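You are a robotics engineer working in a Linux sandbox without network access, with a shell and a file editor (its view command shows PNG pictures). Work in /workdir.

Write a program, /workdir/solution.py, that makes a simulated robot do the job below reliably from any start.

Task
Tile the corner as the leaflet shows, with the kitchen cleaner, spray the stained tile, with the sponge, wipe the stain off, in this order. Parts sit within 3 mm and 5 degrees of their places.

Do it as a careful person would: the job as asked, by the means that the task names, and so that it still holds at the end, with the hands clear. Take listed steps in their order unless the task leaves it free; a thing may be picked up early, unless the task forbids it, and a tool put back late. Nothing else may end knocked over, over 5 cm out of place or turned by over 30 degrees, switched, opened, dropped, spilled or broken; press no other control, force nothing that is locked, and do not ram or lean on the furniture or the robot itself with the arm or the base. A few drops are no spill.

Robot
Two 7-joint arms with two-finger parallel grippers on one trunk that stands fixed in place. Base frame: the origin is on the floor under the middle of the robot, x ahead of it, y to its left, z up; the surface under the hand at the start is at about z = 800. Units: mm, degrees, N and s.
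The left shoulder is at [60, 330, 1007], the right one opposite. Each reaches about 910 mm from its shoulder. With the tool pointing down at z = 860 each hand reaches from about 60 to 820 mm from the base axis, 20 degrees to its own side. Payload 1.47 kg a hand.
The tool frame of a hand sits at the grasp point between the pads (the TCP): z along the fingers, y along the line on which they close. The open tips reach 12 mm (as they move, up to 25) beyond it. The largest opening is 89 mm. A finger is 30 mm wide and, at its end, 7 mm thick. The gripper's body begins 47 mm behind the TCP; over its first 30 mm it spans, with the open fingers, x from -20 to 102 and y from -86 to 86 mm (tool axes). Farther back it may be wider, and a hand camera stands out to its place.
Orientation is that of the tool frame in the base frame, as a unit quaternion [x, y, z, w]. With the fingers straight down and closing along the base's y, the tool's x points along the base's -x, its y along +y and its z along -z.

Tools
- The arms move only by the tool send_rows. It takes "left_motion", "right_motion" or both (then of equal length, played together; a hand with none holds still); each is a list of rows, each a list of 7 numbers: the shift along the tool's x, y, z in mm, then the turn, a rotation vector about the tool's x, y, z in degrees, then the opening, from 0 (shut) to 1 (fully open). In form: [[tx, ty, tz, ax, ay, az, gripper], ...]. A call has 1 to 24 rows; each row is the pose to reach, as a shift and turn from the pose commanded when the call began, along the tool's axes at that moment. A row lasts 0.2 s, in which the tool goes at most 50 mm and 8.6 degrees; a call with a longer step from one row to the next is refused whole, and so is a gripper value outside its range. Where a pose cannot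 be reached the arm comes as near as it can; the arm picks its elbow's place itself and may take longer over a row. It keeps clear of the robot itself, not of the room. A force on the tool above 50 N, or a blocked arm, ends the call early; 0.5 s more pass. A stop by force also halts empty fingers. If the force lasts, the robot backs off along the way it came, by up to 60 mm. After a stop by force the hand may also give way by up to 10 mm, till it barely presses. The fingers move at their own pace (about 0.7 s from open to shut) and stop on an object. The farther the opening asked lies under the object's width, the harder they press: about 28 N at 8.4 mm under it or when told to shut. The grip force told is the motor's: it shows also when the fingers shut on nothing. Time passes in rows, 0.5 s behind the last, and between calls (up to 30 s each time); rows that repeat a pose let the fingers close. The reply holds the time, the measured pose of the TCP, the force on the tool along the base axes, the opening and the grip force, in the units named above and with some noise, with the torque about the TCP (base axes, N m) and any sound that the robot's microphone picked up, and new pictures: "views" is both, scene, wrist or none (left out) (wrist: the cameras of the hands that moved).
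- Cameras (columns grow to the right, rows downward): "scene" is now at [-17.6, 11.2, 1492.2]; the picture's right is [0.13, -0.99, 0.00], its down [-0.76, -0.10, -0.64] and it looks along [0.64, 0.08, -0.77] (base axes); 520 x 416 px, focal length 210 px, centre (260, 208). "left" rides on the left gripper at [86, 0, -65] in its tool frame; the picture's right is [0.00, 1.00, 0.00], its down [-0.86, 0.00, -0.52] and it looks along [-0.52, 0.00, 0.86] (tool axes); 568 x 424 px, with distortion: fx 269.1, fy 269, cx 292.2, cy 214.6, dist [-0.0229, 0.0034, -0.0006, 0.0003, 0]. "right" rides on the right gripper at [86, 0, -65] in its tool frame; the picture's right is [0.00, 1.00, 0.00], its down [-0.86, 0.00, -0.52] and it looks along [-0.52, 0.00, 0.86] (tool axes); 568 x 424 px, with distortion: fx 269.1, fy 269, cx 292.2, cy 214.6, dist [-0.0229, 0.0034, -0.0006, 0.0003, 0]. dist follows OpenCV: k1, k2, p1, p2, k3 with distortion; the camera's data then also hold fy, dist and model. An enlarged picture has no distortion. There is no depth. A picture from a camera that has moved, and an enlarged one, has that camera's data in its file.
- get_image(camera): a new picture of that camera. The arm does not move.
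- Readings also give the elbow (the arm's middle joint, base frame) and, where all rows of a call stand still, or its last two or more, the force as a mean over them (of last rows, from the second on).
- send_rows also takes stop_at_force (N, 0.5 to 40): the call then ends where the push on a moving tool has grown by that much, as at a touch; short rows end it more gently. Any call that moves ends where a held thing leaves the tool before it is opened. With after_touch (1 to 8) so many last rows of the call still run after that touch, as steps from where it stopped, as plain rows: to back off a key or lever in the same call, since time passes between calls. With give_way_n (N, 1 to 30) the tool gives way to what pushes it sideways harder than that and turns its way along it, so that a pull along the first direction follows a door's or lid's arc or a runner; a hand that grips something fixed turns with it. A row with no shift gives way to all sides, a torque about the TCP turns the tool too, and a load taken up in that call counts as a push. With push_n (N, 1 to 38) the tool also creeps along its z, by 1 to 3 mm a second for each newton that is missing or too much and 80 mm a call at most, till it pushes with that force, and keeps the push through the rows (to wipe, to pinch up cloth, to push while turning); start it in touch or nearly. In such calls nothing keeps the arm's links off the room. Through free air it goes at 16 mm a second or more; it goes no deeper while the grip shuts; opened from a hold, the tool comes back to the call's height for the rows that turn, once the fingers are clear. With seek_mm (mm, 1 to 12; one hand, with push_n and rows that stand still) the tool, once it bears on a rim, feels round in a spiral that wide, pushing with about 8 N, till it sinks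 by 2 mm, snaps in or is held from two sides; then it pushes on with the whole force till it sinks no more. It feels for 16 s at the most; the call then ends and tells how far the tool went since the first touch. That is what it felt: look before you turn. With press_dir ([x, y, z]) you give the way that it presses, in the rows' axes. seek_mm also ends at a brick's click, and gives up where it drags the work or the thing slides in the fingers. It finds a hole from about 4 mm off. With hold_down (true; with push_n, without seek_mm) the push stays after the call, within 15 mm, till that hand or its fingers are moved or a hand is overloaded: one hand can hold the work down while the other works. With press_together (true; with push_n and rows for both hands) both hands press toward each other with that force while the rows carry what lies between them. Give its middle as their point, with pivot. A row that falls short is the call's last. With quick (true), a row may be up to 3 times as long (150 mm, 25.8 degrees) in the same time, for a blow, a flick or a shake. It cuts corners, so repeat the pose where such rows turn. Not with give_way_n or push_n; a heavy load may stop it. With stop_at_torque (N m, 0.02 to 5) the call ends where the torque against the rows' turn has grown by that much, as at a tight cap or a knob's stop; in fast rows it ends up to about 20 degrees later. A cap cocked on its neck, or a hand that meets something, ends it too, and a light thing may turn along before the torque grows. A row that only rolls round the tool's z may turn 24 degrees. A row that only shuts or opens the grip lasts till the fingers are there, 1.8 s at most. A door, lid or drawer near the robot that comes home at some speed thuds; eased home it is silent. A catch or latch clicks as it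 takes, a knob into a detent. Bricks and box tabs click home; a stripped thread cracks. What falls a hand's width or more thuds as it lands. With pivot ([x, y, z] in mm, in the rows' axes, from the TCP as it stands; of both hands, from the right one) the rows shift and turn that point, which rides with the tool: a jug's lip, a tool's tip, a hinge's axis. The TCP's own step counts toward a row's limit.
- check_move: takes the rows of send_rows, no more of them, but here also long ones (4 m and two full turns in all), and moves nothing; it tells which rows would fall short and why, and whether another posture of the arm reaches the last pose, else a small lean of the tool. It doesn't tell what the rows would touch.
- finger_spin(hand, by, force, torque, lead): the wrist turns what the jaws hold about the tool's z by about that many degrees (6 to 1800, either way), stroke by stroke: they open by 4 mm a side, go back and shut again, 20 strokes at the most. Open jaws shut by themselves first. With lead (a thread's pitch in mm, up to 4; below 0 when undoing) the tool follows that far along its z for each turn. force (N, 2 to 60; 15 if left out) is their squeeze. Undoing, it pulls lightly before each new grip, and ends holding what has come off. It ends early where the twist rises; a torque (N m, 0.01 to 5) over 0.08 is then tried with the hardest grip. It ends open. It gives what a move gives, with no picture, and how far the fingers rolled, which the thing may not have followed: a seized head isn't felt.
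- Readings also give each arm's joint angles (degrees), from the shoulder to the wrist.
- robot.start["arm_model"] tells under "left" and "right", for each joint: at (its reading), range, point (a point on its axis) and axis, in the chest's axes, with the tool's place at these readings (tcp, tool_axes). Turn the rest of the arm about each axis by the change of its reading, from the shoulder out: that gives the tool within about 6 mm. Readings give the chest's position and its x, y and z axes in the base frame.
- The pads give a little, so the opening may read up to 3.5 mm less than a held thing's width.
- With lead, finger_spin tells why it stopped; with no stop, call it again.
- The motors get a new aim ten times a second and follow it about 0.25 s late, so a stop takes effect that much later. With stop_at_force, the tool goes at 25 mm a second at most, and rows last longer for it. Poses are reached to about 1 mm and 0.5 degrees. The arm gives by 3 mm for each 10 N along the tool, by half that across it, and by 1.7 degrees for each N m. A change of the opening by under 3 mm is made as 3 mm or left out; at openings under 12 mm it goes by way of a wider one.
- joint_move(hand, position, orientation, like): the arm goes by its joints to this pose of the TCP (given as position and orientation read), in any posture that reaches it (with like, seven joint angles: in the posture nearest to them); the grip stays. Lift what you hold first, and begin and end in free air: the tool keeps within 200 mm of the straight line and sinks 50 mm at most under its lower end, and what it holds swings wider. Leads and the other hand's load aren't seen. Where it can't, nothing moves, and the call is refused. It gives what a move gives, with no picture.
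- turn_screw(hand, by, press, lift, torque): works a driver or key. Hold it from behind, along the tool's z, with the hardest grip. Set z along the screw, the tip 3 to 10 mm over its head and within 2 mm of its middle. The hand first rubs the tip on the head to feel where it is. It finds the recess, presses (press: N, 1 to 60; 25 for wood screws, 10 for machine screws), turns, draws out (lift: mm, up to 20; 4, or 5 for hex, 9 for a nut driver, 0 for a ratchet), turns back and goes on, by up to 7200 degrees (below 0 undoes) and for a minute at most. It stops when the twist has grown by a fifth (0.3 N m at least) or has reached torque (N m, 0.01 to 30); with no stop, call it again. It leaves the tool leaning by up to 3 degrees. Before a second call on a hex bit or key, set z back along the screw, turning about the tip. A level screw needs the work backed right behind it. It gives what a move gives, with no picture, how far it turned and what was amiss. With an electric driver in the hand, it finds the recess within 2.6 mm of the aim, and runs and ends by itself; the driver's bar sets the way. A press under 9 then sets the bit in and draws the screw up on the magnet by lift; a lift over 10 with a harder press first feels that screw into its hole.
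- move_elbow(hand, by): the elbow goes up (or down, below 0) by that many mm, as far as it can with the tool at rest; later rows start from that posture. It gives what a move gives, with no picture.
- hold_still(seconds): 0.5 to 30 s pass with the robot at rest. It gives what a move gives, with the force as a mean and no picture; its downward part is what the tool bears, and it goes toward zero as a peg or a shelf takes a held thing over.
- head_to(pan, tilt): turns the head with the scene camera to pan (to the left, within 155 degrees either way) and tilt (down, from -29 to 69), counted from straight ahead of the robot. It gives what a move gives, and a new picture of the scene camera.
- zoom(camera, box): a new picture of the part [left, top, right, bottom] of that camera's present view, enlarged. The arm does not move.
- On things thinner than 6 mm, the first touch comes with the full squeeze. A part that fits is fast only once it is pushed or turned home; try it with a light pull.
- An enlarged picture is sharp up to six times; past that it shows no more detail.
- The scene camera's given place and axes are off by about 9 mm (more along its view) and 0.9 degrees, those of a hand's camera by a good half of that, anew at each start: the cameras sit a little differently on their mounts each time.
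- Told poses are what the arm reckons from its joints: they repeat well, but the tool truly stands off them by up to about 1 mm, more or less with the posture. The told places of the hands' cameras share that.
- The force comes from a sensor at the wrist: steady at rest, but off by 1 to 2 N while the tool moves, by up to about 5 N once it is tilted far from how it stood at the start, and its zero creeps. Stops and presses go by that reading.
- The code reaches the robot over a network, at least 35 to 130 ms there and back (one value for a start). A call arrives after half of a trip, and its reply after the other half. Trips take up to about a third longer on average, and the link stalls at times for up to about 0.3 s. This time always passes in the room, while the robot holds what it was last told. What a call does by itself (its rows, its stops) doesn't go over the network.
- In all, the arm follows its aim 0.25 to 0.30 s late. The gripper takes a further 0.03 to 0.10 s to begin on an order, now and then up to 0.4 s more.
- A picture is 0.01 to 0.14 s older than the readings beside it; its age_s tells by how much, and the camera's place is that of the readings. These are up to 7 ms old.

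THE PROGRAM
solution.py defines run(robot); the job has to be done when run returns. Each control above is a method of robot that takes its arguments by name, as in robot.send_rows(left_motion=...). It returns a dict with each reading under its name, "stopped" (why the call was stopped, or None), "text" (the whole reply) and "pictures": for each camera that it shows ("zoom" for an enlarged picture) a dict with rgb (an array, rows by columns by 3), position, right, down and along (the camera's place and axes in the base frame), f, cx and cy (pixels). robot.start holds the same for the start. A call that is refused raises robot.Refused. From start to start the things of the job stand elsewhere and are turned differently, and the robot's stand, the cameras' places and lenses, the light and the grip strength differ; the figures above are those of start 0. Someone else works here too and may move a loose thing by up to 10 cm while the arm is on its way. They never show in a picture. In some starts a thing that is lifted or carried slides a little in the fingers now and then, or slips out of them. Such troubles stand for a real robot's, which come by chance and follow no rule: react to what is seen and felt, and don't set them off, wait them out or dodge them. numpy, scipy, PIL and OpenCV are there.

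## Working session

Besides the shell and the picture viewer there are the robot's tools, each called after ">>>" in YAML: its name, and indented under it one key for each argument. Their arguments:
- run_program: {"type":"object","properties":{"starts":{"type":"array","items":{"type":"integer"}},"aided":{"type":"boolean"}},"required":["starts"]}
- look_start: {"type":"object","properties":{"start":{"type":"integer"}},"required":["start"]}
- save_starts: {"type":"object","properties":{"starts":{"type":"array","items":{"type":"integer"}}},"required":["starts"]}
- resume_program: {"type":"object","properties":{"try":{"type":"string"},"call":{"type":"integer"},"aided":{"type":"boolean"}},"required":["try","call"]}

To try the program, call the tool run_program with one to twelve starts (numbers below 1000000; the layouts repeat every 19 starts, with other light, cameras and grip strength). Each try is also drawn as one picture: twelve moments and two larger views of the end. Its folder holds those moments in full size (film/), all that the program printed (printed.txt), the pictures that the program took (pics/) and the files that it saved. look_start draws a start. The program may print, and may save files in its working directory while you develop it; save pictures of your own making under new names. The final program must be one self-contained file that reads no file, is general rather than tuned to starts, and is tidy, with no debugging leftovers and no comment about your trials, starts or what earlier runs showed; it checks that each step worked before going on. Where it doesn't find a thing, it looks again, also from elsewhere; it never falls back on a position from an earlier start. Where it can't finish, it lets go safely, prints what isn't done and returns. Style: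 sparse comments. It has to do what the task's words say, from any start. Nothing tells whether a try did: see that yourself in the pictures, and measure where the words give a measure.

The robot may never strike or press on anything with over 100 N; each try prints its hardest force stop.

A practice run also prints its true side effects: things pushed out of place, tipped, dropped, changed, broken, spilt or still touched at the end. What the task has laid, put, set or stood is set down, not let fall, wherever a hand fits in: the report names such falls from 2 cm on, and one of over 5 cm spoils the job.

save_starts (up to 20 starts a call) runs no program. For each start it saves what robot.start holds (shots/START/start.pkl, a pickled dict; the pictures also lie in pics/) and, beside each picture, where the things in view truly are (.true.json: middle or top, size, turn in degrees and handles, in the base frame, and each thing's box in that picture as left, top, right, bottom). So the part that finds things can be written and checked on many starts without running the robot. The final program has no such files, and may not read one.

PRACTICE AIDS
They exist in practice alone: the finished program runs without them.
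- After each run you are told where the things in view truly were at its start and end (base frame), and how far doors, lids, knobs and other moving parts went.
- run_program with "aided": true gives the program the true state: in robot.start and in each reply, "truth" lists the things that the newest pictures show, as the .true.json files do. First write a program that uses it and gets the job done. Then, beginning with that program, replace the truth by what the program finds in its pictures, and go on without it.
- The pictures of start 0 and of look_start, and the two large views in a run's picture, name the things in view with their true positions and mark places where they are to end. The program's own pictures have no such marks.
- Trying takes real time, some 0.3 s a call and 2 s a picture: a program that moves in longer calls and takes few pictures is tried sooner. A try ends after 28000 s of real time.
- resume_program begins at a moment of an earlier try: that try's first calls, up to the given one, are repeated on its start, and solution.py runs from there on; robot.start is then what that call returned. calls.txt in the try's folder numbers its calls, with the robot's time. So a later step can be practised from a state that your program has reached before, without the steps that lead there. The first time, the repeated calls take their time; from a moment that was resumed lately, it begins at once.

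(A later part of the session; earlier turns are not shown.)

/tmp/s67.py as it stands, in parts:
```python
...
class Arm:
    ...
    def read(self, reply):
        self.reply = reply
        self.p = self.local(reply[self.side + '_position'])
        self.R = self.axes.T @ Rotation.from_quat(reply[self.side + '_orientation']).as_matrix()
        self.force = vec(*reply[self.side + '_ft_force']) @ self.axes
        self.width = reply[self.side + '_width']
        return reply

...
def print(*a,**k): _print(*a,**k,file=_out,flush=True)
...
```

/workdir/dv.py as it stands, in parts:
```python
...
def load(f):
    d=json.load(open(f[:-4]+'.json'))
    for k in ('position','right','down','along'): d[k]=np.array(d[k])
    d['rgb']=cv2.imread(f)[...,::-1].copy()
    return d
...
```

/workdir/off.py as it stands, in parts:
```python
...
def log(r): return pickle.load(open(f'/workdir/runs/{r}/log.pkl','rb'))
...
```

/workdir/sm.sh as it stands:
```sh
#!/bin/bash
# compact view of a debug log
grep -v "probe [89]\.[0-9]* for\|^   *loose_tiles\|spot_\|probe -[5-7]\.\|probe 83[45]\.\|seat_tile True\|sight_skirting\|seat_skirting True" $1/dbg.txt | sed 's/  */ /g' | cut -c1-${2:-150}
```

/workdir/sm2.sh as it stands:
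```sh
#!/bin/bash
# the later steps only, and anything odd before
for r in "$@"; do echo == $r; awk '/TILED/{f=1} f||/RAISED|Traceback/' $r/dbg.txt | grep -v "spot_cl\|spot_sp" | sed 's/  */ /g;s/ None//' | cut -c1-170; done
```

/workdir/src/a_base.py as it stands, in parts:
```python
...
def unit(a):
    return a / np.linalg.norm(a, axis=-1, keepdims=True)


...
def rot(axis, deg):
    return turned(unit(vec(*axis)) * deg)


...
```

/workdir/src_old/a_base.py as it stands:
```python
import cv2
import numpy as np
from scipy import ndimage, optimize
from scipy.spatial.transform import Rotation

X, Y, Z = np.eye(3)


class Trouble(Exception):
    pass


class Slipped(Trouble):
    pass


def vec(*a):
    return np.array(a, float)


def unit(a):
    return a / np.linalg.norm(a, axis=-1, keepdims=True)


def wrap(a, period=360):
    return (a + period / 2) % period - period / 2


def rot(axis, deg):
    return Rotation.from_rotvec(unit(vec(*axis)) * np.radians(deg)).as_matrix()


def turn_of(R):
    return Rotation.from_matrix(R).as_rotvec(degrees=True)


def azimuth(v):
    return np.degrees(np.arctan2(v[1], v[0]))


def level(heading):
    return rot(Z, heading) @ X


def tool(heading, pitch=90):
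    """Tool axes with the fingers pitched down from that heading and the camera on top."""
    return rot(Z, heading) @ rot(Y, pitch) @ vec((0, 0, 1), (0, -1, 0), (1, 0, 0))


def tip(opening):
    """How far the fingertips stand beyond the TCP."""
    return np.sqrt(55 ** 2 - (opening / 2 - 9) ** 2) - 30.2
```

>>> run_program:
  starts: [152,153,154,156,160,165,168,169]
  aided: true

```text
start 152: the program ran to its end; ended at 1062 s after 532 calls; force stops 0; side effects: none; picture: runs/073_start152/film.png
truly, at the start (base frame, mm): white floor tile middle [285.0, 435.0, 824.0], turned 0.0 degrees; white floor tile middle [258.0, 305.0, 824.0], turned -90.0 degrees; white floor tile middle [258.0, 11.0, 824.0], turned -90.0 degrees; white floor tile middle [258.0, -136.0, 824.0], turned -90.0 degrees; grey floor tile middle [432.0, 415.0, 824.0], turned 0.0 degrees; grey floor tile middle [432.0, 485.0, 824.0], turned 0.0 degrees; grey floor tile middle [258.0, 158.0, 824.0], turned -90.0 degrees; skirting tile middle [479.0, -136.0, 863.0], turned -90.0 degrees; stained tile middle [335.0, -136.0, 863.0], turned -90.0 degrees; skirting tile middle [383.0, -136.0, 863.0], turned -90.0 degrees; skirting tile middle [431.0, -136.0, 863.0], turned -90.0 degrees; kitchen cleaner middle [779.0, -246.0, 935.0], turned -78.0 degrees; sponge middle [586.0, -158.0, 816.0]; corner panel middle [406.0, 160.0, 873.0], turned -90.0 degrees; tiling board middle [355.0, 140.0, 816.0], turned -90.0 degrees; spray head middle [721.0, 122.0, 945.0], turned -97.0 degrees
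truly, at the end (base frame, mm): white floor tile middle [401.0, 253.0, 840.0], turned 180.0 degrees; white floor tile middle [400.0, 311.0, 840.0], turned 180.0 degrees; white floor tile middle [401.0, 79.0, 840.0], turned 0.0 degrees; white floor tile middle [401.0, 21.0, 840.0], turned 0.0 degrees; grey floor tile middle [401.0, 166.0, 840.0], turned -90.0 degrees; grey floor tile middle [440.0, 166.0, 840.0], turned -90.0 degrees; grey floor tile middle [362.0, 166.0, 840.0], turned -90.0 degrees; skirting tile middle [401.0, -15.0, 873.0], turned 180.0 degrees; stained tile middle [465.0, 166.0, 873.0], turned -90.0 degrees; skirting tile middle [465.0, 282.0, 873.0], turned -90.0 degrees; skirting tile middle [465.0, 50.0, 873.0], turned -90.0 degrees; kitchen cleaner middle [782.0, -246.0, 935.0], turned -78.0 degrees; sponge middle [586.0, -160.0, 816.0]; tiling leaflet middle [419.0, -475.0, 933.0], turned -110.0 degrees
truly, parts that move: kitchen cleaner trigger turns from 0 (shut) to 20 (open) degrees: -0 at the start, -0 to 20 on the way, -0 at the end; soap dispenser pump slides from 0 (shut) to 13 (open) mm: -0 at the start, -0 to -0 on the way, -0 at the end

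start 153: the program ran to its end; ended at 1082 s after 547 calls; force stops 0; side effects: none; picture: runs/073_start153/film.png
truly, at the start (base frame, mm): white floor tile middle [285.0, 285.0, 824.0], turned 0.0 degrees; white floor tile middle [258.0, 155.0, 824.0], turned -90.0 degrees; white floor tile middle [258.0, -139.0, 824.0], turned -90.0 degrees; white floor tile middle [258.0, -286.0, 824.0], turned -90.0 degrees; grey floor tile middle [432.0, 265.0, 824.0], turned 0.0 degrees; grey floor tile middle [432.0, 335.0, 824.0], turned 0.0 degrees; grey floor tile middle [258.0, 8.0, 824.0], turned -90.0 degrees; skirting tile middle [479.0, -286.0, 863.0], turned -90.0 degrees; stained tile middle [335.0, -286.0, 863.0], turned -90.0 degrees; skirting tile middle [383.0, -286.0, 863.0], turned -90.0 degrees; skirting tile middle [431.0, -286.0, 863.0], turned -90.0 degrees; kitchen cleaner middle [810.0, -401.0, 935.0], turned -3.0 degrees; sponge middle [620.0, -327.0, 816.0]; corner panel middle [406.0, 10.0, 873.0], turned -90.0 degrees; tiling board middle [355.0, -10.0, 816.0], turned -90.0 degrees; spray head middle [721.0, -28.0, 945.0], turned -97.0 degrees
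truly, at the end (base frame, mm): white floor tile middle [400.0, 103.0, 840.0], turned 180.0 degrees; white floor tile middle [400.0, 161.0, 840.0], turned -180.0 degrees; white floor tile middle [400.0, -71.0, 840.0], turned 0.0 degrees; white floor tile middle [400.0, -129.0, 840.0], turned 0.0 degrees; grey floor tile middle [400.0, 16.0, 840.0], turned -90.0 degrees; grey floor tile middle [440.0, 16.0, 840.0], turned -90.0 degrees; grey floor tile middle [362.0, 16.0, 840.0], turned -90.0 degrees; skirting tile middle [401.0, -165.0, 873.0], turned 180.0 degrees; stained tile middle [465.0, 16.0, 873.0], turned -90.0 degrees; skirting tile middle [465.0, 132.0, 873.0], turned -90.0 degrees; skirting tile middle [465.0, -100.0, 873.0], turned -90.0 degrees; kitchen cleaner middle [811.0, -402.0, 935.0], turned -3.0 degrees; sponge middle [622.0, -327.0, 816.0]; tiling leaflet middle [419.0, -625.0, 933.0], turned -110.0 degrees
truly, parts that move: blue nozzle turns from 0 (shut) to 90 (open) degrees: 0 at the start, 0 to 0 on the way, 0 at the end; blue trigger turns from 0 (shut) to 30 (open) degrees: -0 at the start, -0 to -0 on the way, -0 at the end; kitchen cleaner trigger turns from 0 (shut) to 20 (open) degrees: -0 at the start, -0 to 20 on the way, -0 at the end; soap dispenser pump slides from 0 (shut) to 13 (open) mm: -0 at the start, -0 to -0 on the way, -0 at the end

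start 154: the program ran to its end; ended at 426 s after 227 calls; force stops 0; side effects: none; picture: runs/073_start154/film.png
truly, at the start (base frame, mm): white floor tile middle [385.0, 335.0, 824.0], turned 0.0 degrees; white floor tile middle [358.0, 205.0, 824.0], turned -90.0 degrees; white floor tile middle [358.0, -89.0, 824.0], turned -90.0 degrees; white floor tile middle [358.0, -236.0, 824.0], turned -90.0 degrees; grey floor tile middle [532.0, 315.0, 824.0], turned 0.0 degrees; grey floor tile middle [532.0, 385.0, 824.0], turned 0.0 degrees; grey floor tile middle [358.0, 58.0, 824.0], turned -90.0 degrees; skirting tile middle [579.0, -236.0, 863.0], turned -90.0 degrees; stained tile middle [435.0, -236.0, 863.0], turned -90.0 degrees; skirting tile middle [483.0, -236.0, 863.0], turned -90.0 degrees; skirting tile middle [531.0, -236.0, 863.0], turned -90.0 degrees; kitchen cleaner middle [886.0, -303.0, 935.0], turned 90.0 degrees; sponge middle [757.0, -279.0, 816.0]; corner panel middle [506.0, 60.0, 873.0], turned -90.0 degrees; tiling leaflet middle [516.0, -576.0, 933.0], turned -111.0 degrees; tiling board middle [455.0, 40.0, 816.0], turned -90.0 degrees
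truly, at the end (base frame, mm): white floor tile middle [493.0, 167.0, 845.0], turned -172.0 degrees; white floor tile middle [502.0, 160.0, 855.0], turned -180.0 degrees; white floor tile middle [500.0, -21.0, 840.0], turned 0.0 degrees; white floor tile middle [500.0, -80.0, 840.0], turned 0.0 degrees; grey floor tile middle [532.0, 315.0, 824.0], turned 0.0 degrees; grey floor tile middle [532.0, 385.0, 824.0], turned 0.0 degrees; grey floor tile middle [358.0, 58.0, 824.0], turned -90.0 degrees; kitchen cleaner middle [886.0, -303.0, 935.0], turned 90.0 degrees; tiling leaflet middle [516.0, -576.0, 933.0], turned -111.0 degrees
truly, parts that move: blue trigger turns from 0 (shut) to 30 (open) degrees: -0 at the start, -0 to -0 on the way, -0 at the end; left double base unit door turns from 0 (shut) to 108 (open) degrees: 0 at the start, 0 to 0 on the way, 0 at the end; top drawer slides from 0 (shut) to 475 (open) mm: 0 at the start, 0 to 0 on the way, 0 at the end

start 156: the program ran to its end; ended at 1161 s after 588 calls; force stops 0; side effects: none; picture: runs/073_start156/film.png
truly, at the start (base frame, mm): white floor tile middle [285.0, 385.0, 824.0], turned 0.0 degrees; white floor tile middle [258.0, 255.0, 824.0], turned -90.0 degrees; white floor tile middle [258.0, -39.0, 824.0], turned -90.0 degrees; white floor tile middle [258.0, -186.0, 824.0], turned -90.0 degrees; grey floor tile middle [432.0, 365.0, 824.0], turned 0.0 degrees; grey floor tile middle [432.0, 435.0, 824.0], turned 0.0 degrees; grey floor tile middle [258.0, 108.0, 824.0], turned -90.0 degrees; skirting tile middle [479.0, -186.0, 863.0], turned -90.0 degrees; stained tile middle [335.0, -186.0, 863.0], turned -90.0 degrees; skirting tile middle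 [383.0, -186.0, 863.0], turned -90.0 degrees; skirting tile middle [431.0, -186.0, 863.0], turned -90.0 degrees; kitchen cleaner middle [838.0, -321.0, 935.0], turned -37.0 degrees; sponge middle [661.0, -200.0, 816.0]; corner panel middle [406.0, 110.0, 873.0], turned -90.0 degrees; tiling board middle [355.0, 90.0, 816.0], turned -90.0 degrees; blue nozzle middle [728.0, 123.0, 1068.0], turned to 0.0 degrees (shut 0.0, open 90.0)
truly, at the end (base frame, mm): white floor tile middle [401.0, 203.0, 840.0], turned -180.0 degrees; white floor tile middle [401.0, 261.0, 840.0], turned 180.0 degrees; white floor tile middle [400.0, 29.0, 840.0], turned 0.0 degrees; white floor tile middle [400.0, -29.0, 840.0], turned 0.0 degrees; grey floor tile middle [400.0, 116.0, 840.0], turned -90.0 degrees; grey floor tile middle [440.0, 116.0, 840.0], turned -90.0 degrees; grey floor tile middle [362.0, 116.0, 840.0], turned -90.0 degrees; skirting tile middle [401.0, -64.0, 873.0], turned 180.0 degrees; stained tile middle [465.0, 116.0, 873.0], turned -90.0 degrees; skirting tile middle [465.0, 232.0, 873.0], turned -90.0 degrees; skirting tile middle [465.0, 0.0, 873.0], turned -90.0 degrees; kitchen cleaner middle [838.0, -322.0, 935.0], turned -37.0 degrees; sponge middle [661.0, -201.0, 816.0]; tiling leaflet middle [420.0, -525.0, 933.0], turned -110.0 degrees
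truly, parts that move: blue nozzle turns from 0 (shut) to 90 (open) degrees: 0 at the start, 0 to 0 on the way, 0 at the end; left double base unit door turns from 0 (shut) to 108 (open) degrees: 0 at the start, 0 to 0 on the way, 0 at the end; blue trigger turns from 0 (shut) to 30 (open) degrees: -0 at the start, -0 to -0 on the way, -0 at the end; kitchen cleaner trigger turns from 0 (shut) to 20 (open) degrees: -0 at the start, -0 to 20 on the way, -0 at the end; soap dispenser pump slides from 0 (shut) to 13 (open) mm: -0 at the start, -0 to -0 on the way, -0 at the end

start 160: the program ran to its end; ended at 191 s after 106 calls; force stops 1, the hardest at 50 N; side effects: none; picture: runs/073_start160/film.png
truly, at the start (base frame, mm): white floor tile middle [335.0, 285.0, 824.0], turned 0.0 degrees; white floor tile middle [308.0, 155.0, 824.0], turned -90.0 degrees; white floor tile middle [308.0, -139.0, 824.0], turned -90.0 degrees; white floor tile middle [308.0, -286.0, 824.0], turned -90.0 degrees; grey floor tile middle [482.0, 265.0, 824.0], turned 0.0 degrees; grey floor tile middle [482.0, 335.0, 824.0], turned 0.0 degrees; grey floor tile middle [308.0, 8.0, 824.0], turned -90.0 degrees; skirting tile middle [529.0, -286.0, 863.0], turned -90.0 degrees; stained tile middle [385.0, -286.0, 863.0], turned -90.0 degrees; skirting tile middle [433.0, -286.0, 863.0], turned -90.0 degrees; skirting tile middle [481.0, -286.0, 863.0], turned -90.0 degrees; kitchen cleaner middle [838.0, -420.0, 935.0], turned -74.0 degrees; sponge middle [725.0, -333.0, 816.0]; corner panel middle [456.0, 10.0, 873.0], turned -90.0 degrees; tiling leaflet middle [469.0, -625.0, 933.0], turned -110.0 degrees; tiling board middle [405.0, -10.0,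 816.0], turned -90.0 degrees
truly, at the end (base frame, mm): white floor tile middle [335.0, 285.0, 824.0], turned 0.0 degrees; white floor tile middle [308.0, 155.0, 824.0], turned -90.0 degrees; white floor tile middle [308.0, -139.0, 824.0], turned -90.0 degrees; white floor tile middle [450.0, -129.0, 840.0], turned 0.0 degrees; grey floor tile middle [482.0, 265.0, 824.0], turned 0.0 degrees; grey floor tile middle [482.0, 335.0, 824.0], turned 0.0 degrees; grey floor tile middle [308.0, 8.0, 824.0], turned -90.0 degrees; skirting tile middle [529.0, -286.0, 863.0], turned -90.0 degrees; stained tile middle [385.0, -286.0, 863.0], turned -90.0 degrees; skirting tile middle [433.0, -286.0, 863.0], turned -90.0 degrees; skirting tile middle [481.0, -286.0, 863.0], turned -90.0 degrees; kitchen cleaner middle [838.0, -420.0, 935.0], turned -74.0 degrees; sponge middle [725.0, -333.0, 816.0]; tiling leaflet middle [469.0, -625.0, 933.0], turned -110.0 degrees
truly, parts that move: blue nozzle turns from 0 (shut) to 90 (open) degrees: 0 at the start, 0 to 0 on the way, 0 at the end

start 165: the program ran to its end; ended at 976 s after 520 calls; force stops 0; side effects: none; picture: runs/073_start165/film.png
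truly, at the start (base frame, mm): white floor tile middle [285.0, 235.0, 824.0], turned 0.0 degrees; white floor tile middle [258.0, 105.0, 824.0], turned -90.0 degrees; white floor tile middle [258.0, -189.0, 824.0], turned -90.0 degrees; white floor tile middle [258.0, -336.0, 824.0], turned -90.0 degrees; grey floor tile middle [432.0, 215.0, 824.0], turned 0.0 degrees; grey floor tile middle [432.0, 285.0, 824.0], turned 0.0 degrees; grey floor tile middle [258.0, -42.0, 824.0], turned -90.0 degrees; skirting tile middle [479.0, -336.0, 863.0], turned -90.0 degrees; stained tile middle [335.0, -336.0, 863.0], turned -90.0 degrees; skirting tile middle [383.0, -336.0, 863.0], turned -90.0 degrees; skirting tile middle [431.0, -336.0, 863.0], turned -90.0 degrees; kitchen cleaner middle [768.0, -386.0, 935.0], turned -79.0 degrees; sponge middle [623.0, -355.0, 816.0]; corner panel middle [406.0, -40.0, 873.0], turned -90.0 degrees; tiling board middle [355.0, -60.0, 816.0], turned -90.0 degrees; kitchen cleaner trigger middle [761.0, -350.0, 1025.0], turned to -0.0 degrees (shut 0.0, open 20.0)
truly, at the end (base frame, mm): white floor tile middle [400.0, 53.0, 840.0], turned -180.0 degrees; white floor tile middle [401.0, 111.0, 840.0], turned 180.0 degrees; white floor tile middle [400.0, -121.0, 840.0], turned 0.0 degrees; white floor tile middle [400.0, -179.0, 840.0], turned 0.0 degrees; grey floor tile middle [401.0, -34.0, 840.0], turned -90.0 degrees; grey floor tile middle [440.0, -34.0, 840.0], turned -90.0 degrees; grey floor tile middle [362.0, -34.0, 840.0], turned -90.0 degrees; skirting tile middle [401.0, -215.0, 873.0], turned 180.0 degrees; stained tile middle [465.0, -34.0, 873.0], turned -90.0 degrees; skirting tile middle [465.0, 82.0, 873.0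], turned -90.0 degrees; skirting tile middle [465.0, -150.0, 873.0], turned -90.0 degrees; kitchen cleaner middle [768.0, -388.0, 935.0], turned -78.0 degrees; sponge middle [623.0, -354.0, 816.0]; tiling leaflet middle [419.0, -675.0, 933.0], turned -110.0 degrees
truly, parts that move: kitchen cleaner trigger turns from 0 (shut) to 20 (open) degrees: -0 at the start, -0 to 20 on the way, -0 at the end; blue nozzle turns from 0 (shut) to 90 (open) degrees: 0 at the start, 0 to 0 on the way, 0 at the end; blue trigger turns from 0 (shut) to 30 (open) degrees: -0 at the start, -0 to -0 on the way, -0 at the end; left double base unit door turns from 0 (shut) to 108 (open) degrees: 0 at the start, 0 to 0 on the way, 0 at the end; soap dispenser pump slides from 0 (shut) to 13 (open) mm: -0 at the start, -0 to -0 on the way, -0 at the end

start 168: the program ran to its end; ended at 898 s after 466 calls; force stops 0; side effects: none; picture: runs/073_start168/film.png
truly, at the start (base frame, mm): white floor tile middle [385.0, 385.0, 824.0], turned 0.0 degrees; white floor tile middle [358.0, 255.0, 824.0], turned -90.0 degrees; white floor tile middle [358.0, -39.0, 824.0], turned -90.0 degrees; white floor tile middle [358.0, -186.0, 824.0], turned -90.0 degrees; grey floor tile middle [532.0, 365.0, 824.0], turned 0.0 degrees; grey floor tile middle [532.0, 435.0, 824.0], turned 0.0 degrees; grey floor tile middle [358.0, 108.0, 824.0], turned -90.0 degrees; skirting tile middle [579.0, -186.0, 863.0], turned -90.0 degrees; stained tile middle [435.0, -186.0, 863.0], turned -90.0 degrees; skirting tile middle [483.0, -186.0, 863.0], turned -90.0 degrees; skirting tile middle [531.0, -186.0, 863.0], turned -90.0 degrees; kitchen cleaner middle [858.0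, -204.0, 935.0], turned 120.0 degrees; sponge middle [687.0, -197.0, 816.0]; corner panel middle [506.0, 110.0, 873.0], turned -90.0 degrees; tiling leaflet middle [520.0, -525.0, 933.0], turned -110.0 degrees; tiling board middle [455.0, 90.0, 816.0], turned -90.0 degrees
truly, at the end (base frame, mm): white floor tile middle [501.0, 202.0, 840.0], turned 180.0 degrees; white floor tile middle [500.0, 261.0, 840.0], turned 180.0 degrees; white floor tile middle [500.0, 29.0, 840.0], turned 0.0 degrees; white floor tile middle [500.0, -29.0, 840.0], turned 0.0 degrees; grey floor tile middle [500.0, 116.0, 840.0], turned -90.0 degrees; grey floor tile middle [539.0, 116.0, 840.0], turned -90.0 degrees; grey floor tile middle [462.0, 116.0, 840.0], turned -90.0 degrees; skirting tile middle [500.0, -65.0, 873.0], turned -180.0 degrees; stained tile middle [565.0, 116.0, 873.0], turned -90.0 degrees; skirting tile middle [565.0, 232.0, 873.0], turned -90.0 degrees; skirting tile middle [565.0, 0.0, 873.0], turned -90.0 degrees; kitchen cleaner middle [252.0, 196.0, 819.0], turned -106.0 degrees; sponge middle [687.0, -197.0, 816.0]; tiling leaflet middle [520.0, -525.0, 933.0], turned -110.0 degrees
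truly, parts that move: blue nozzle turns from 0 (shut) to 90 (open) degrees: 0 at the start, 0 to 0 on the way, 0 at the end; blue trigger turns from 0 (shut) to 30 (open) degrees: -0 at the start, -0 to -0 on the way, -0 at the end; left double base unit door turns from 0 (shut) to 108 (open) degrees: 0 at the start, 0 to 0 on the way, 0 at the end; top drawer slides from 0 (shut) to 475 (open) mm: 0 at the start, 0 to 0 on the way, 0 at the end; second drawer slides from 0 (shut) to 475 (open) mm: 0 at the start, 0 to 0 on the way, 0 at the end; kitchen cleaner trigger turns from 0 (shut) to 20 (open) degrees: -0 at the start, -0 to -0 on the way, -0 at the end; soap dispenser pump slides from 0 (shut) to 13 (open) mm: -0 at the start, -0 to -0 on the way, -0 at the end

start 169: the program ran to its end; ended at 979 s after 497 calls; force stops 0; side effects: none; picture: runs/073_start169/film.png
truly, at the start (base frame, mm): white floor tile middle [335.0, 235.0, 824.0], turned 0.0 degrees; white floor tile middle [308.0, 105.0, 824.0], turned -90.0 degrees; white floor tile middle [308.0, -189.0, 824.0], turned -90.0 degrees; white floor tile middle [308.0, -336.0, 824.0], turned -90.0 degrees; grey floor tile middle [482.0, 215.0, 824.0], turned 0.0 degrees; grey floor tile middle [482.0, 285.0, 824.0], turned 0.0 degrees; grey floor tile middle [308.0, -42.0, 824.0], turned -90.0 degrees; skirting tile middle [529.0, -336.0, 863.0], turned -90.0 degrees; stained tile middle [385.0, -336.0, 863.0], turned -90.0 degrees; skirting tile middle [433.0, -336.0, 863.0], turned -90.0 degrees; skirting tile middle [481.0, -336.0, 863.0], turned -90.0 degrees; kitchen cleaner middle [801.0, -349.0, 935.0], turned 86.0 degrees; sponge middle [620.0, -346.0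, 816.0]; corner panel middle [456.0, -40.0, 873.0], turned -90.0 degrees; tiling board middle [405.0, -60.0, 816.0], turned -90.0 degrees
truly, at the end (base frame, mm): white floor tile middle [450.0, 53.0, 840.0], turned 180.0 degrees; white floor tile middle [451.0, 111.0, 840.0], turned 180.0 degrees; white floor tile middle [450.0, -121.0, 840.0], turned 0.0 degrees; white floor tile middle [451.0, -179.0, 840.0], turned 0.0 degrees; grey floor tile middle [450.0, -34.0, 840.0], turned -90.0 degrees; grey floor tile middle [489.0, -34.0, 840.0], turned -90.0 degrees; grey floor tile middle [412.0, -34.0, 840.0], turned -90.0 degrees; skirting tile middle [450.0, -215.0, 873.0], turned 180.0 degrees; skirting tile middle [515.0, 82.0, 873.0], turned -90.0 degrees; kitchen cleaner middle [806.0, -347.0, 935.0], turned 79.0 degrees; sponge middle [620.0, -347.0, 816.0]; tiling leaflet middle [469.0, -675.0, 933.0], turned -110.0 degrees
truly, parts that move: blue trigger turns from 0 (shut) to 30 (open) degrees: -0 at the start, -0 to -0 on the way, -0 at the end; left double base unit door turns from 0 (shut) to 108 (open) degrees: 0 at the start, 0 to 0 on the way, 0 at the end; top drawer slides from 0 (shut) to 475 (open) mm: 0 at the start, 0 to 0 on the way, 0 at the end; kitchen cleaner trigger turns from 0 (shut) to 20 (open) degrees: -0 at the start, -0 to 20 on the way, -0 at the end; soap dispenser pump slides from 0 (shut) to 13 (open) mm: -0 at the start, -0 to -0 on the way, -0 at the end
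```

```bash
cd /workdir; for s in 152 153 156 165 168 169; do echo == $s; grep -h "release\|touch True\|stand_skirting R\|probe.*90.5\]" runs/073_start$s/dbg.txt | sed 's/  */ /g' | cut -c1-110 | grep -v "probe 8[678]" ; done; echo; echo == 154; ./sm.sh runs/073_start154 | tail -22; echo == 160; ./sm.sh runs/073_start160 | tail -8; ./sm2.sh runs/073_start168; for s in 152 153 154 156 160 165 168 169; do cat runs/073_start$s/printed.txt; grep -h "Not done\|RAISED" runs/073_start$s/dbg.txt | cut -c1-160; done
```

```text
== 152
 release F [ 0.1 -2. -2.8] M [-0.07, 0.03, 0.0] [ 0.6 -0.9 -0.5]
 feel True 0.3 touch True [ 0.9 -0.1 -0.8] F[-0.7 0.4 -2.5]
 release F [ 0.2 -1.4 -2.9] M [-0.03, 0.05, 0.03] [ 0.1 -1.4 -0.8]
 release F [ 1.2 2.5 -3.1] M [0.28, -0.05, 0.07] [-0.1 1.5 0.5]
 release F [ 1.6 -0.1 -2.9] M [0.11, -0.21, -0.2] [ 0.6 -0. 0.5]
== 153
 release F [-0.8 -3.3 -1.4] M [-0.14, -0.15, -0.01] [-0.2 -1.1 1. ]
 release F [-0.3 -3.5 -0.2] M [0.04, -0.13, -0.01] [ 0.2 -0.9 0.6]
 release F [-1.5 2.8 1.4] M [0.28, -0.16, 0.06] [0.2 1.6 1.7]
 release F [ 2. -0.8 -1.3] M [0.15, -0.35, -0.2] [ 1.2 -0.5 0.9]
== 156
 release F [ 0.2 -1.1 -2.4] M [-0.2, 0.09, -0.02] [-0.2 -0.3 -0.6]
 stand_skirting RAISED Slipped('the right hand lost what it held') [ -16.5 -307.9 125. ] q [8, -26, 6, 144, 20
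 release F [ 0.9 -2. -1.5] M [-0.24, 0.02, -0.03] [-0.2 -1. 0.1]
 release F [-0.2 2.6 -0.3] M [0.2, 0.04, 0.02] [-0.5 1.5 0.3]
 release F [ 1.4 0. -1.8] M [0.01, -0.22, 0.02] [ 0.6 -0.6 0.5]
== 165
 release F [ 1.7 -4.2 1.7] M [-0.2, 0.09, -0.06] [ 0.5 -1.6 1.7]
 release F [ 0.4 -3. 0. ] M [-0.31, 0.17, -0.01] [ 0.3 -0.8 0.5]
 release F [ 1.1 3.7 -1. ] M [0.28, 0.1, 0.03] [0. 0.9 1.2]
 release F [ 4. 0.5 -1.9] M [-0.07, -0.24, 0.01] [ 0.2 -0.1 0.6]
== 168
 release F [ 0.1 -3.1 -1.5] M [-0.28, 0.05, 0.0] [ 0.3 -1.5 0.9]
 release F [ 0.5 -1.9 -2.4] M [-0.21, 0.04, 0.02] [ 0.8 -0.6 0.3]
 probe 89.63 for [ 54.2 116. 90.5]
 release F [ 1.1 2.6 -1.8] M [0.25, -0.04, 0.0] [0.1 1.4 0.2]
 release F [ 3. -0.6 -2.1] M [0.02, -0.08, -0.01] [ 1. -0.5 0.7]
== 169
 release F [-1.1 -2.2 -1.7] M [-0.21, 0.0, 0.01] [ 0.1 -0.7 -0.4]
 release F [-0.2 -1.5 -2.8] M [-0.11, -0.19, -0.02] [-0.2 -1.2 0.2]
 release F [-0.2 2.9 -3.1] M [0.29, -0.1, 0.01] [-0.5 1. 0.8]
 release F [ 2.6 -0.6 -1.5] M [-0.07, -0.38, 0.05] [ 1.4 -0.2 0.4]

== 154
 probe 12.68 for [ 0. -145. 10.]
 probe 10.88 for [ -42. -145. 10.]
 probe 13.18 for [ 0. -126.8 10. ]
 probe 10.58 for [ 0. -145. 10.]
 probe 10.68 for [ -42. -145. 10.]
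 probe 11.78 for [ 0. -126.8 10. ]
 tile_floor [ -0. -145. -0.] ======
 feel False 0.3 pick_tile [-142. -154.6 6.3] w 54.9 q[53,-4,-14,145,-2,40,-50] t242.7
 feel True -0.3 feel True -1.2 feel True -0.2 lay_tile q[45,27,-11,92,2,71,-146] t261.0
 tile_floor [ -0. -87. -0.] ======
 feel False -0.1 pick_tile [-115.5 268.5 6.1] w 55.3 q[8,-16,-9,156,-3,40,2] t308.8
 lay_tile RAISED Slipped('the left hand lost what it held') [ 0.1 87.2 71.1] q [31, 5, -10, 122, 1, 53, -159] 316.4
 feel False -0.1 pick_tile [-142.8 139.3 6.1] w 54.9 q[18,-16,5,156,2,40,-69] t350.3
 feel True -12.9 feel False 2.5 feel False 3.4 lay_tile q[20,8,-3,117,10,59,-169] t370.7
 probe 23.18 for [ 0. 87. 10.]
 probe 24.28 for [-42. 87. 10.]
 probe 24.18 for [ 0. 105.2 10. ]
 seat_tile False
 pick_tile RAISED Trouble('no floor tile for the next cell could be taken') [-254.9 93.2 87.9] q [8, -50, 31, 159, 26, 69, -70] 420.0
 tile_floor RAISED Trouble('no floor tile for the next cell could be taken') [-254.9 93.2 87.9] q [8, -50, 31, 159, 26, 69, -70] 420.0
 tile_floors RAISED Trouble('no floor tile for the next cell could be taken') [-200.6 -517. 363.3] q [18, -39, -23, 108, -15, 108, -96] 286.2
Not done: tiling the floor, setting the skirting, spraying and wiping the stain (no floor tile for the next cell could be taken).
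== 160
 probe 10.91 for [ 0. -145. 10.]
 probe 11.01 for [ 0. -126.8 10. ]
 probe 11.01 for [ 0. -145. 10.]
 probe 11.01 for [ 0. -126.8 10. ]
 seat_tile RAISED Trouble('the right arm was stopped in row 1 (right hand): the force on the tool passed its limit at 50 N (the readings are from afte
 tile_floor RAISED Trouble('the right arm was stopped in row 1 (right hand): the force on the tool passed its limit at 50 N (the readings are from aft
 tile_floors RAISED Trouble('the right arm was stopped in row 1 (right hand): the force on the tool passed its limit at 50 N (the readings are from af
Not done: tiling the floor, setting the skirting, spraying and wiping the stain (the right arm was stopped in row 1 (right hand): the force on the too
== runs/073_start168
 tile_walls TILED q[40,26,4,78,-19,94,45] t782.5
 sight_cleaner ([ 357.1 -318.2 -35. ] -60.52) q[34,17,-18,85,-21,46,44] t797.0
 swing right 1 3.6 q[16,22,-2,71,-11,60,24] t800.6
 take_cleaner RAISED Slipped('the cleaner could not be taken') [ 297.3 -311.4 201.5] q [28, 29, -25, 92, -70, 5, 86] 804.6
 carry_cleaner RAISED Slipped('the cleaner could not be taken') [ 297.3 -311.4 201.5] q [28, 29, -25, 92, -70, 5, 86] 804.6
 sight_cleaner ([ 357. -317.7 -35. ] -60.92) q[38,18,-24,85,-19,46,42] t815.7
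 swing right 1 4.1 q[16,22,-2,70,-10,60,23] t819.8
 take_cleaner RAISED Slipped('the cleaner could not be taken') [ 300. -311.2 199.1] q [29, 30, -27, 91, -70, 4, 87] 824.2
 carry_cleaner RAISED Slipped('the cleaner could not be taken') [ 300. -311.2 199.1] q [29, 30, -27, 91, -70, 4, 87] 824.2
 sight_cleaner ([ 356.7 -318.1 -35. ] -60.38) q[38,18,-23,83,-19,47,42] t834.5
 swing right 1 4.0 q[16,22,-2,70,-11,60,24] t838.5
 take_cleaner [ 344.2 -317.4 187.7] w 32.8 27.8 F [ 1.1 -0.1 -9.3] q[19,38,-17,80,-61,6,75] t847.2
 set_cleaner [ -28.1 -184.7 355.4] w 42.4 0.0 F [ 0.3 0.1 -0.7] q[-14,-12,30,99,33,79,-66] t868.9
 carry_cleaner angle 54 -60->25 ---
 sight_cleaner RAISED Trouble('the kitchen cleaner was not found standing') [-320.5 -151.8 429.4] q [-12, -74, 26, 116, 41, 92, -7] 892.0
 spray_stain RAISED Trouble('the kitchen cleaner was not found standing') [-320.5 -151.8 429.4] q [-12, -74, 26, 116, 41, 92, -7] 892.0
 clean_tile RAISED Trouble('the kitchen cleaner was not found standing') [-320.5 -151.8 429.4] q [-12, -74, 26, 116, 41, 92, -7] 892.0
Not done: spraying and wiping the stain (the kitchen cleaner was not found standing).
    lay_tile RAISED Slipped('the left hand lost what it held') [ 0.1 87.2 71.1] q [31, 5, -10, 122, 1, 53, -159] 316.4
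    pick_tile RAISED Trouble('no floor tile for the next cell could be taken') [-254.9   93.2   87.9] q [8, -50, 31, 159, 26, 69, -70] 420.0
   tile_floor RAISED Trouble('no floor tile for the next cell could be taken') [-254.9   93.2   87.9] q [8, -50, 31, 159, 26, 69, -70] 420.0
  tile_floors RAISED Trouble('no floor tile for the next cell could be taken') [-200.6 -517.   363.3] q [18, -39, -23, 108, -15, 108, -96] 286.2
Not done: tiling the floor, setting the skirting, spraying and wiping the stain (no floor tile for the next cell could be taken).
   stand_skirting RAISED Slipped('the right hand lost what it held') [ -16.5 -307.9  125. ] q [8, -26, 6, 144, 20, 59, -87] 698.4
    seat_tile RAISED Trouble('the right arm was stopped in row 1 (right hand): the force on the tool passed its limit at 50 N (the readings are from after the s
   tile_floor RAISED Trouble('the right arm was stopped in row 1 (right hand): the force on the tool passed its limit at 50 N (the readings are from after the s
  tile_floors RAISED Trouble('the right arm was stopped in row 1 (right hand): the force on the tool passed its limit at 50 N (the readings are from after the s
Not done: tiling the floor, setting the skirting, spraying and wiping the stain (the right arm was stopped in row 1 (right hand): the force on the tool passed i
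     take_cleaner RAISED Slipped('the cleaner could not be taken') [ 297.3 -311.4  201.5] q [28, 29, -25, 92, -70, 5, 86] 804.6
    carry_cleaner RAISED Slipped('the cleaner could not be taken') [ 297.3 -311.4  201.5] q [28, 29, -25, 92, -70, 5, 86] 804.6
     take_cleaner RAISED Slipped('the cleaner could not be taken') [ 300.  -311.2  199.1] q [29, 30, -27, 91, -70, 4, 87] 824.2
    carry_cleaner RAISED Slipped('the cleaner could not be taken') [ 300.  -311.2  199.1] q [29, 30, -27, 91, -70, 4, 87] 824.2
    sight_cleaner RAISED Trouble('the kitchen cleaner was not found standing') [-320.5 -151.8  429.4] q [-12, -74, 26, 116, 41, 92, -7] 892.0
   spray_stain RAISED Trouble('the kitchen cleaner was not found standing') [-320.5 -151.8  429.4] q [-12, -74, 26, 116, 41, 92, -7] 892.0
  clean_tile RAISED Trouble('the kitchen cleaner was not found standing') [-320.5 -151.8  429.4] q [-12, -74, 26, 116, 41, 92, -7] 892.0
Not done: spraying and wiping the stain (the kitchen cleaner was not found standing).
```

```bash
cd /workdir; sed 's/  */ /g' runs/073_start160/dbg.txt | cut -c1-330 | tail -22; tail -14 runs/073_start160/calls.txt | cut -c1-200; grep "spot_cleaner" runs/073_start168/dbg.txt
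```

```text
 probe 834.84 for [449.8 101.2 834.7]
 register True left [450.6 16.2 834.8] 0.01 [-0. 2.7 -8.8 -0.1 0.2 0.2] q[14,-33,17,157,9,26,4] t37.0
 spot_panel (0.19 [454.6 14.2 824.8] 0)
 probe 834.84 for [452.8 -75.3 823.1]
 probe 834.64 for [452.8 -75.3 834.8]
 register True right [451. 15.8 834.6] 0.01 [ 3.6 2.6 -10.5 0.4 -0.1 -0.6] q[11,-30,24,154,9,25,8] t69.8
 find_work q[11,-30,24,154,9,25,8] t69.8
 loose_tiles (([-141.2 -302. -3.7] 89.94) ([-141.3 -156.4 -4.6] 90.08))
 loose_tiles (([-142.6 -301.9 -5.2] 89.92))
 probe -5.80 for [-142.6 -301.9 -5.2]
 feel False -0.4 pick_tile [-143.9 -302.2 6.6] w 55.1 q[24,-39,-17,173,-17,42,-67] t90.7
 feel True -4.8 feel True 0.5 feel False 3.8 lay_tile q[44,19,-8,103,-12,80,-142] t113.1
 probe 10.91 for [ 0. -145. 10.]
 probe 8.81 for [ -42. -145. 10.]
 probe 11.01 for [ 0. -126.8 10. ]
 probe 11.01 for [ 0. -145. 10.]
 probe 9.11 for [ -42. -145. 10.]
 probe 11.01 for [ 0. -126.8 10. ]
 seat_tile RAISED Trouble('the right arm was stopped in row 1 (right hand): the force on the tool passed its limit at 50 N (the readings are from after the stop); the commanded pose is now the measured one') [ 3.2 -149.4 34.5] q [29, 2, -3, 132, 0, 46, -64] 186.2
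 tile_floor RAISED Trouble('the right arm was stopped in row 1 (right hand): the force on the tool passed its limit at 50 N (the readings are from after the stop); the commanded pose is now the measured one') [ 3.2 -149.4 34.5] q [29, 2, -3, 132, 0, 46, -64] 186.2
 tile_floors RAISED Trouble('the right arm was stopped in row 1 (right hand): the force on the tool passed its limit at 50 N (the readings are from after the stop); the commanded pose is now the measured one') [ 3.2 -149.4 34.5] q [29, 2, -3, 132, 0, 46, -64] 186.2
Not done: tiling the floor, setting the skirting, spraying and wiping the stain (the right arm was stopped in row 1 (right hand): the force on the tool passed its limit at 50 N (the readings are from after the stop); the commanded pose is now the measured one).
93 159.1 s send_rows
94 162.7 s send_rows
95 163.7 s send_rows
96 164.9 s send_rows
97 168.2 s send_rows
98 169.5 s send_rows
99 170.5 s send_rows
100 171.9 s send_rows
101 176.2 s send_rows
102 179.8 s send_rows
103 185.2 s send_rows
104 186.2 s send_rows
105 188.4 s send_rows
106 190.8 s send_rows
    spot_cleaner ([ 357.5 -318.4  -36.3] -60.06)
    spot_cleaner ([ 357.1 -318.2  -35.4] -60.52)
    spot_cleaner ([ 357.  -317.7  -35.5] -60.92)
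    spot_cleaner ([ 356.7 -318.1  -35.5] -60.38)
    spot_cleaner None
    spot_cleaner None
    spot_cleaner None
    spot_cleaner None
```

View /workdir/runs/073_start160/film.png

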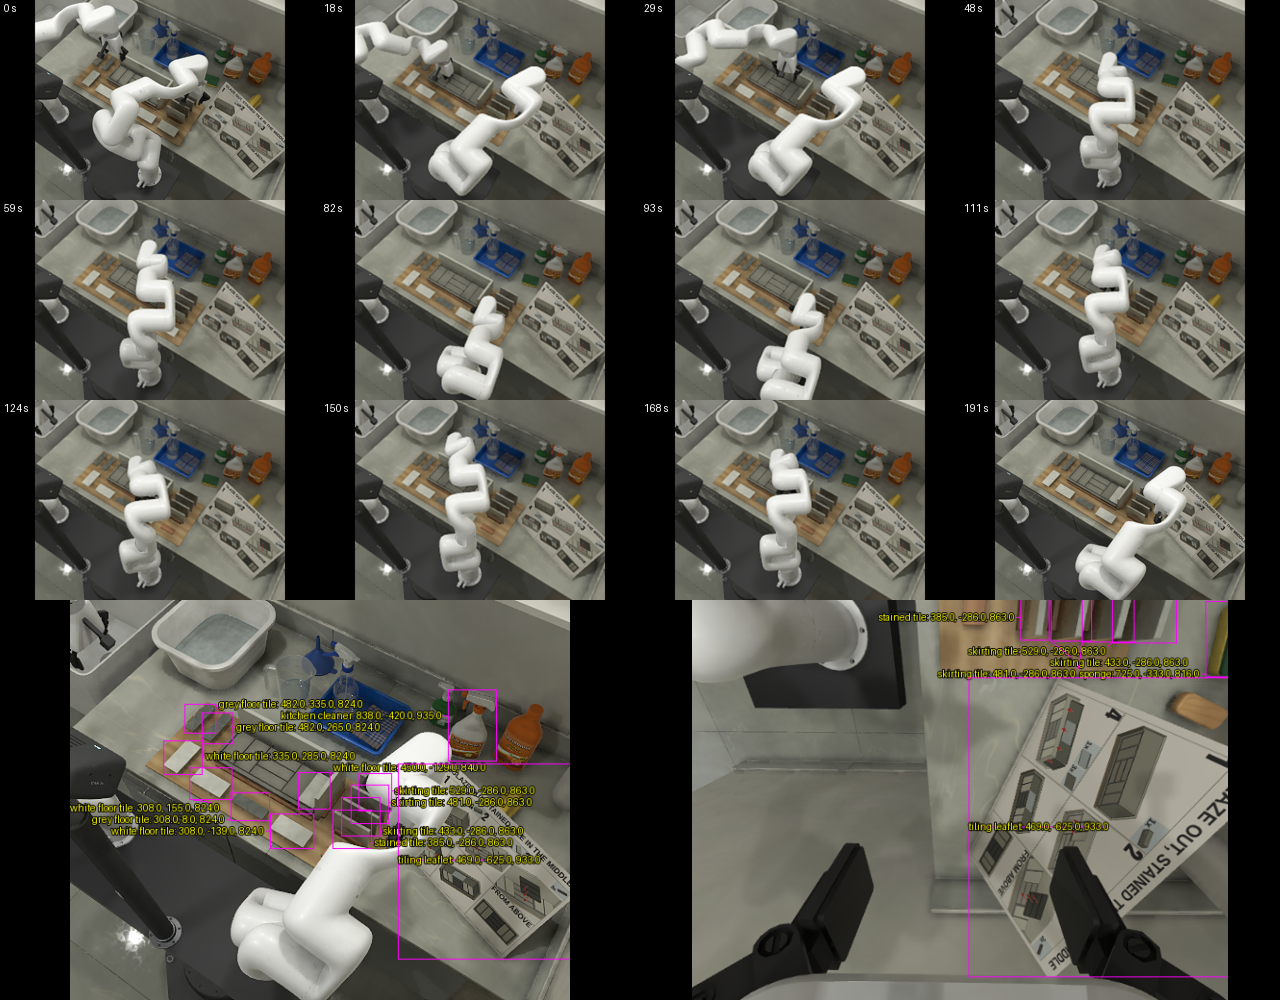

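```bash
cd /workdir; python3 -c "
import pickle,numpy as np
Q=pickle.load(open('runs/073_start160/q.pkl','rb'))
for q in Q[-9:]: print(q)
exec(open('src/a_base.py').read())
u,v=X,Y
for att,(m,e,s) in enumerate([(10.91,8.81,11.01),(11.01,9.11,11.01)]):
  d=unit(u*(e-m)/.37+v*(m-s)/.33+rot(Z,90*att)@(u+v)*.5); print(d,np.linalg.norm((np.array([15,-150,34.])+d*9)-np.array([15,-150,34.]))/0.5)
"; cat runs/073_start160/printed.txt | head
```

```text
(169.5, 'right', [37.1, 15.6, 1.6, 112.9, -17.1, 72.4, -134.4], 'feel')
(170.5, 'right', [37.0, 14.5, 1.7, 112.3, -16.9, 73.9, -134.8], 'probe')
(171.9, 'right', [38.5, 15.7, 3.7, 96.8, -15.6, 88.8, -135.9], 'seat_tile')
(176.2, 'right', [29.2, 2.6, -3.4, 128.3, 0.2, 49.3, -64.5], 'seat_tile')
(179.8, 'right', [29.1, 3.8, -3.3, 129.2, 0.3, 47.3, -64.6], 'seat_tile')
(185.2, 'right', [29.2, 2.8, -3.1, 130.6, 0.3, 46.0, -64.2], 'seat_tile')
(186.2, 'right', [29.4, 2.3, -2.9, 131.6, 0.1, 46.2, -63.7], 'seat_tile')
(188.4, 'right', [28.3, -5.6, -1.7, 94.8, -0.2, 90.9, -63.5], '')
(190.8, 'right', [18.9, -39.1, -23.5, 107.0, -15.4, 108.9, -95.0], '')
[-0.99927663  0.03802928  0.        ] 18.0
[-0.99608667  0.08838179  0.        ] 18.000000000000004
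```

```bash
cd /workdir; cat mont.py off.py; python3 - <<'EOF'
import pickle,glob,re
for r in ['073_start154','064_start132','064_start126','052_start114','036_start40']:
    try: L=pickle.load(open(f'runs/{r}/log.pkl','rb'))
    except Exception as e: print(r,e); continue
    print(r,[(i,e['side'][0],round(e['clock'])) for i,e in enumerate(L)][-14:])
EOF
grep -h "lay_tile RAISED Slipped" runs/*/dbg.txt | sed 's/.*held.)//;s/q \[.*//' | sort | tr -s ' ' | tr '\n' ' '
```

```text
import sys,cv2,numpy as np,glob
# usage: mont.py out cols scale flip files...
out,cols,sc,flip=sys.argv[1],int(sys.argv[2]),float(sys.argv[3]),int(sys.argv[4])
ims=[]
for f in sys.argv[5:]:
    im=cv2.imread(f)
    if flip and 'scene' not in f and 'film' not in f: im=im[::-1,::-1].copy()
    g=min(2.0,max(1,200/np.percentile(im,97)))
    im=np.clip(im*g,0,255).astype('uint8')
    c=np.zeros((430,570,3),'uint8'); s=min(570/im.shape[1],430/im.shape[0],1)
    if s<1: im=cv2.resize(im,None,fx=s,fy=s,interpolation=cv2.INTER_AREA)
    c[:im.shape[0],:im.shape[1]]=im[:430,:570]
    c=cv2.resize(c,None,fx=sc,fy=sc,interpolation=cv2.INTER_CUBIC if sc>1 else cv2.INTER_AREA)
    cv2.putText(c,f.split('/')[-1][:-4],(4,14),0,0.5,(0,255,255),1)
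    ims.append(c)
while len(ims)%cols: ims.append(ims[0]*0)
cv2.imwrite(out,np.vstack([np.hstack(ims[i:i+cols]) for i in range(0,len(ims),cols)]))
import pickle,time,types,sys,glob
src=''.join(open(f'/workdir/src/{f}').read() for f in sorted(__import__('os').listdir('/workdir/src')) if f[1]=='_' and f[0]<'m')
exec(src)
np.set_printoptions(precision=2,suppress=True,linewidth=170)
def fake(side):
    a=Arm.__new__(Arm); a.side=side; a.origin=np.zeros(3); a.axes=np.eye(3); a.mount=np.zeros(6); a.neutral=np.zeros(3); return a
def mkview(a,l):
    a.p=a.local(l['p']); a.R=a.axes.T@l['R']; a.width=l['width']; return View(a,l['pic'])
RUNS=['029_start10','028_start16','029_start0','029_start2']
def log(r): return pickle.load(open(f'/workdir/runs/{r}/log.pkl','rb'))
def tr(L,name): return [t for l in L if l.get('truth') for t in l['truth'] if t['name']==name]
def calibrated(r,side,L=None):
    L=L or log(r); a=fake(side)
    V=[mkview(a,l) for l in L if l['side']==side and l['tag']=='calib']
    s,o,y=spot_panel(V[:1],835); o,y,q=fit_panel(a,V[:1],o,y,(8,4)); o,y,q=fit_panel(a,V,o,y,(12,8,4,2,1.5))
    a.origin=o; a.axes=rot(Z,y)
    v=mkview(a,[l for l in L if l['side']==side and l['tag']=='calib'][0])
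    a.neutral=np.nanmedian(v.sample(grid(np.zeros(3),0,(50,160),4)),(0,1))
    return a
def glob_(a,p): return a.origin+a.axes@p
def view_of(e):
    a=fake(e['side']); a.sign=1 if e['side']=='left' else -1; a.origin=e['origin']; a.axes=e['axes']; a.mount=e['mount']; a.neutral=e['neutral']; a.p=e['p']; a.R=e['R']; a.width=e['width']; return View(a,e['pic'])
073_start154 [(16, 'r', 229), (17, 'l', 288), (18, 'l', 294), (19, 'l', 321), (20, 'l', 327), (21, 'l', 332), (22, 'l', 336), (23, 'l', 396), (24, 'l', 398), (25, 'l', 402), (26, 'l', 406), (27, 'l', 410), (28, 'l', 414), (29, 'l', 420)]
064_start132 [(14, 'r', 80), (15, 'r', 98), (16, 'r', 102), (17, 'r', 159), (18, 'r', 164), (19, 'l', 221), (20, 'l', 227), (21, 'l', 249), (22, 'l', 252), (23, 'l', 307), (24, 'l', 310), (25, 'l', 314), (26, 'l', 319), (27, 'l', 324)]
064_start126 [(14, 'r', 75), (15, 'r', 136), (16, 'r', 141), (17, 'l', 200), (18, 'l', 206), (19, 'l', 234), (20, 'l', 236), (21, 'l', 241), (22, 'l', 296), (23, 'l', 299), (24, 'l', 302), (25, 'l', 306), (26, 'l', 311), (27, 'l', 316)]
052_start114 [(25, 'l', 398), (26, 'l', 404), (27, 'l', 420), (28, 'l', 426), (29, 'l', 439), (30, 'l', 444), (31, 'l', 458), (32, 'l', 462), (33, 'l', 468), (34, 'r', 524), (35, 'r', 528), (36, 'r', 533), (37, 'r', 538), (38, 'r', 541)]
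036_start40 [(25, 'l', 404), (26, 'l', 426), (27, 'l', 428), (28, 'l', 432), (29, 'l', 436), (30, 'l', 440), (31, 'l', 444), (32, 'l', 449), (33, 'r', 504), (34, 'r', 511), (35, 'r', 516), (36, 'r', 520), (37, 'r', 524), (38, 'r', 528)]
 [ 6.2 249.8 63.6]   [ 0. 87.3 49.3]   [ 0.1 87.2 71.1]   [-141.8 -31.2 68.3]   [-147.9 -301.9 70.2]   [-148.4 -302.1 59.7]   [-148.7 -277.7 79.8]   [-27.6 316.7 79.7]   [-33.5 175.7 70. ]   [-49.3 165.1 69.9]  
```

```bash
cd /workdir; python3 - <<'EOF'
import pickle,cv2
for r,ii in [('073_start154',(19,20)),('064_start132',(21,23)),('064_start126',(19,)),('052_start114',(27,29)),('036_start40',(26,27))]:
    L=pickle.load(open(f'runs/{r}/log.pkl','rb'))
    for i in ii: cv2.imwrite(f'v/d{r[-3:]}_{i}.png',L[i]['pic']['rgb'][...,::-1])
EOF
python3 mont.py v/a.png 3 0.9 0 v/d154_19.png v/d154_20.png v/d132_21.png v/d132_23.png v/d126_19.png v/d114_27.png v/d114_29.png v/dt40_26.png v/dt40_27.png
```

```text
(no output)
```

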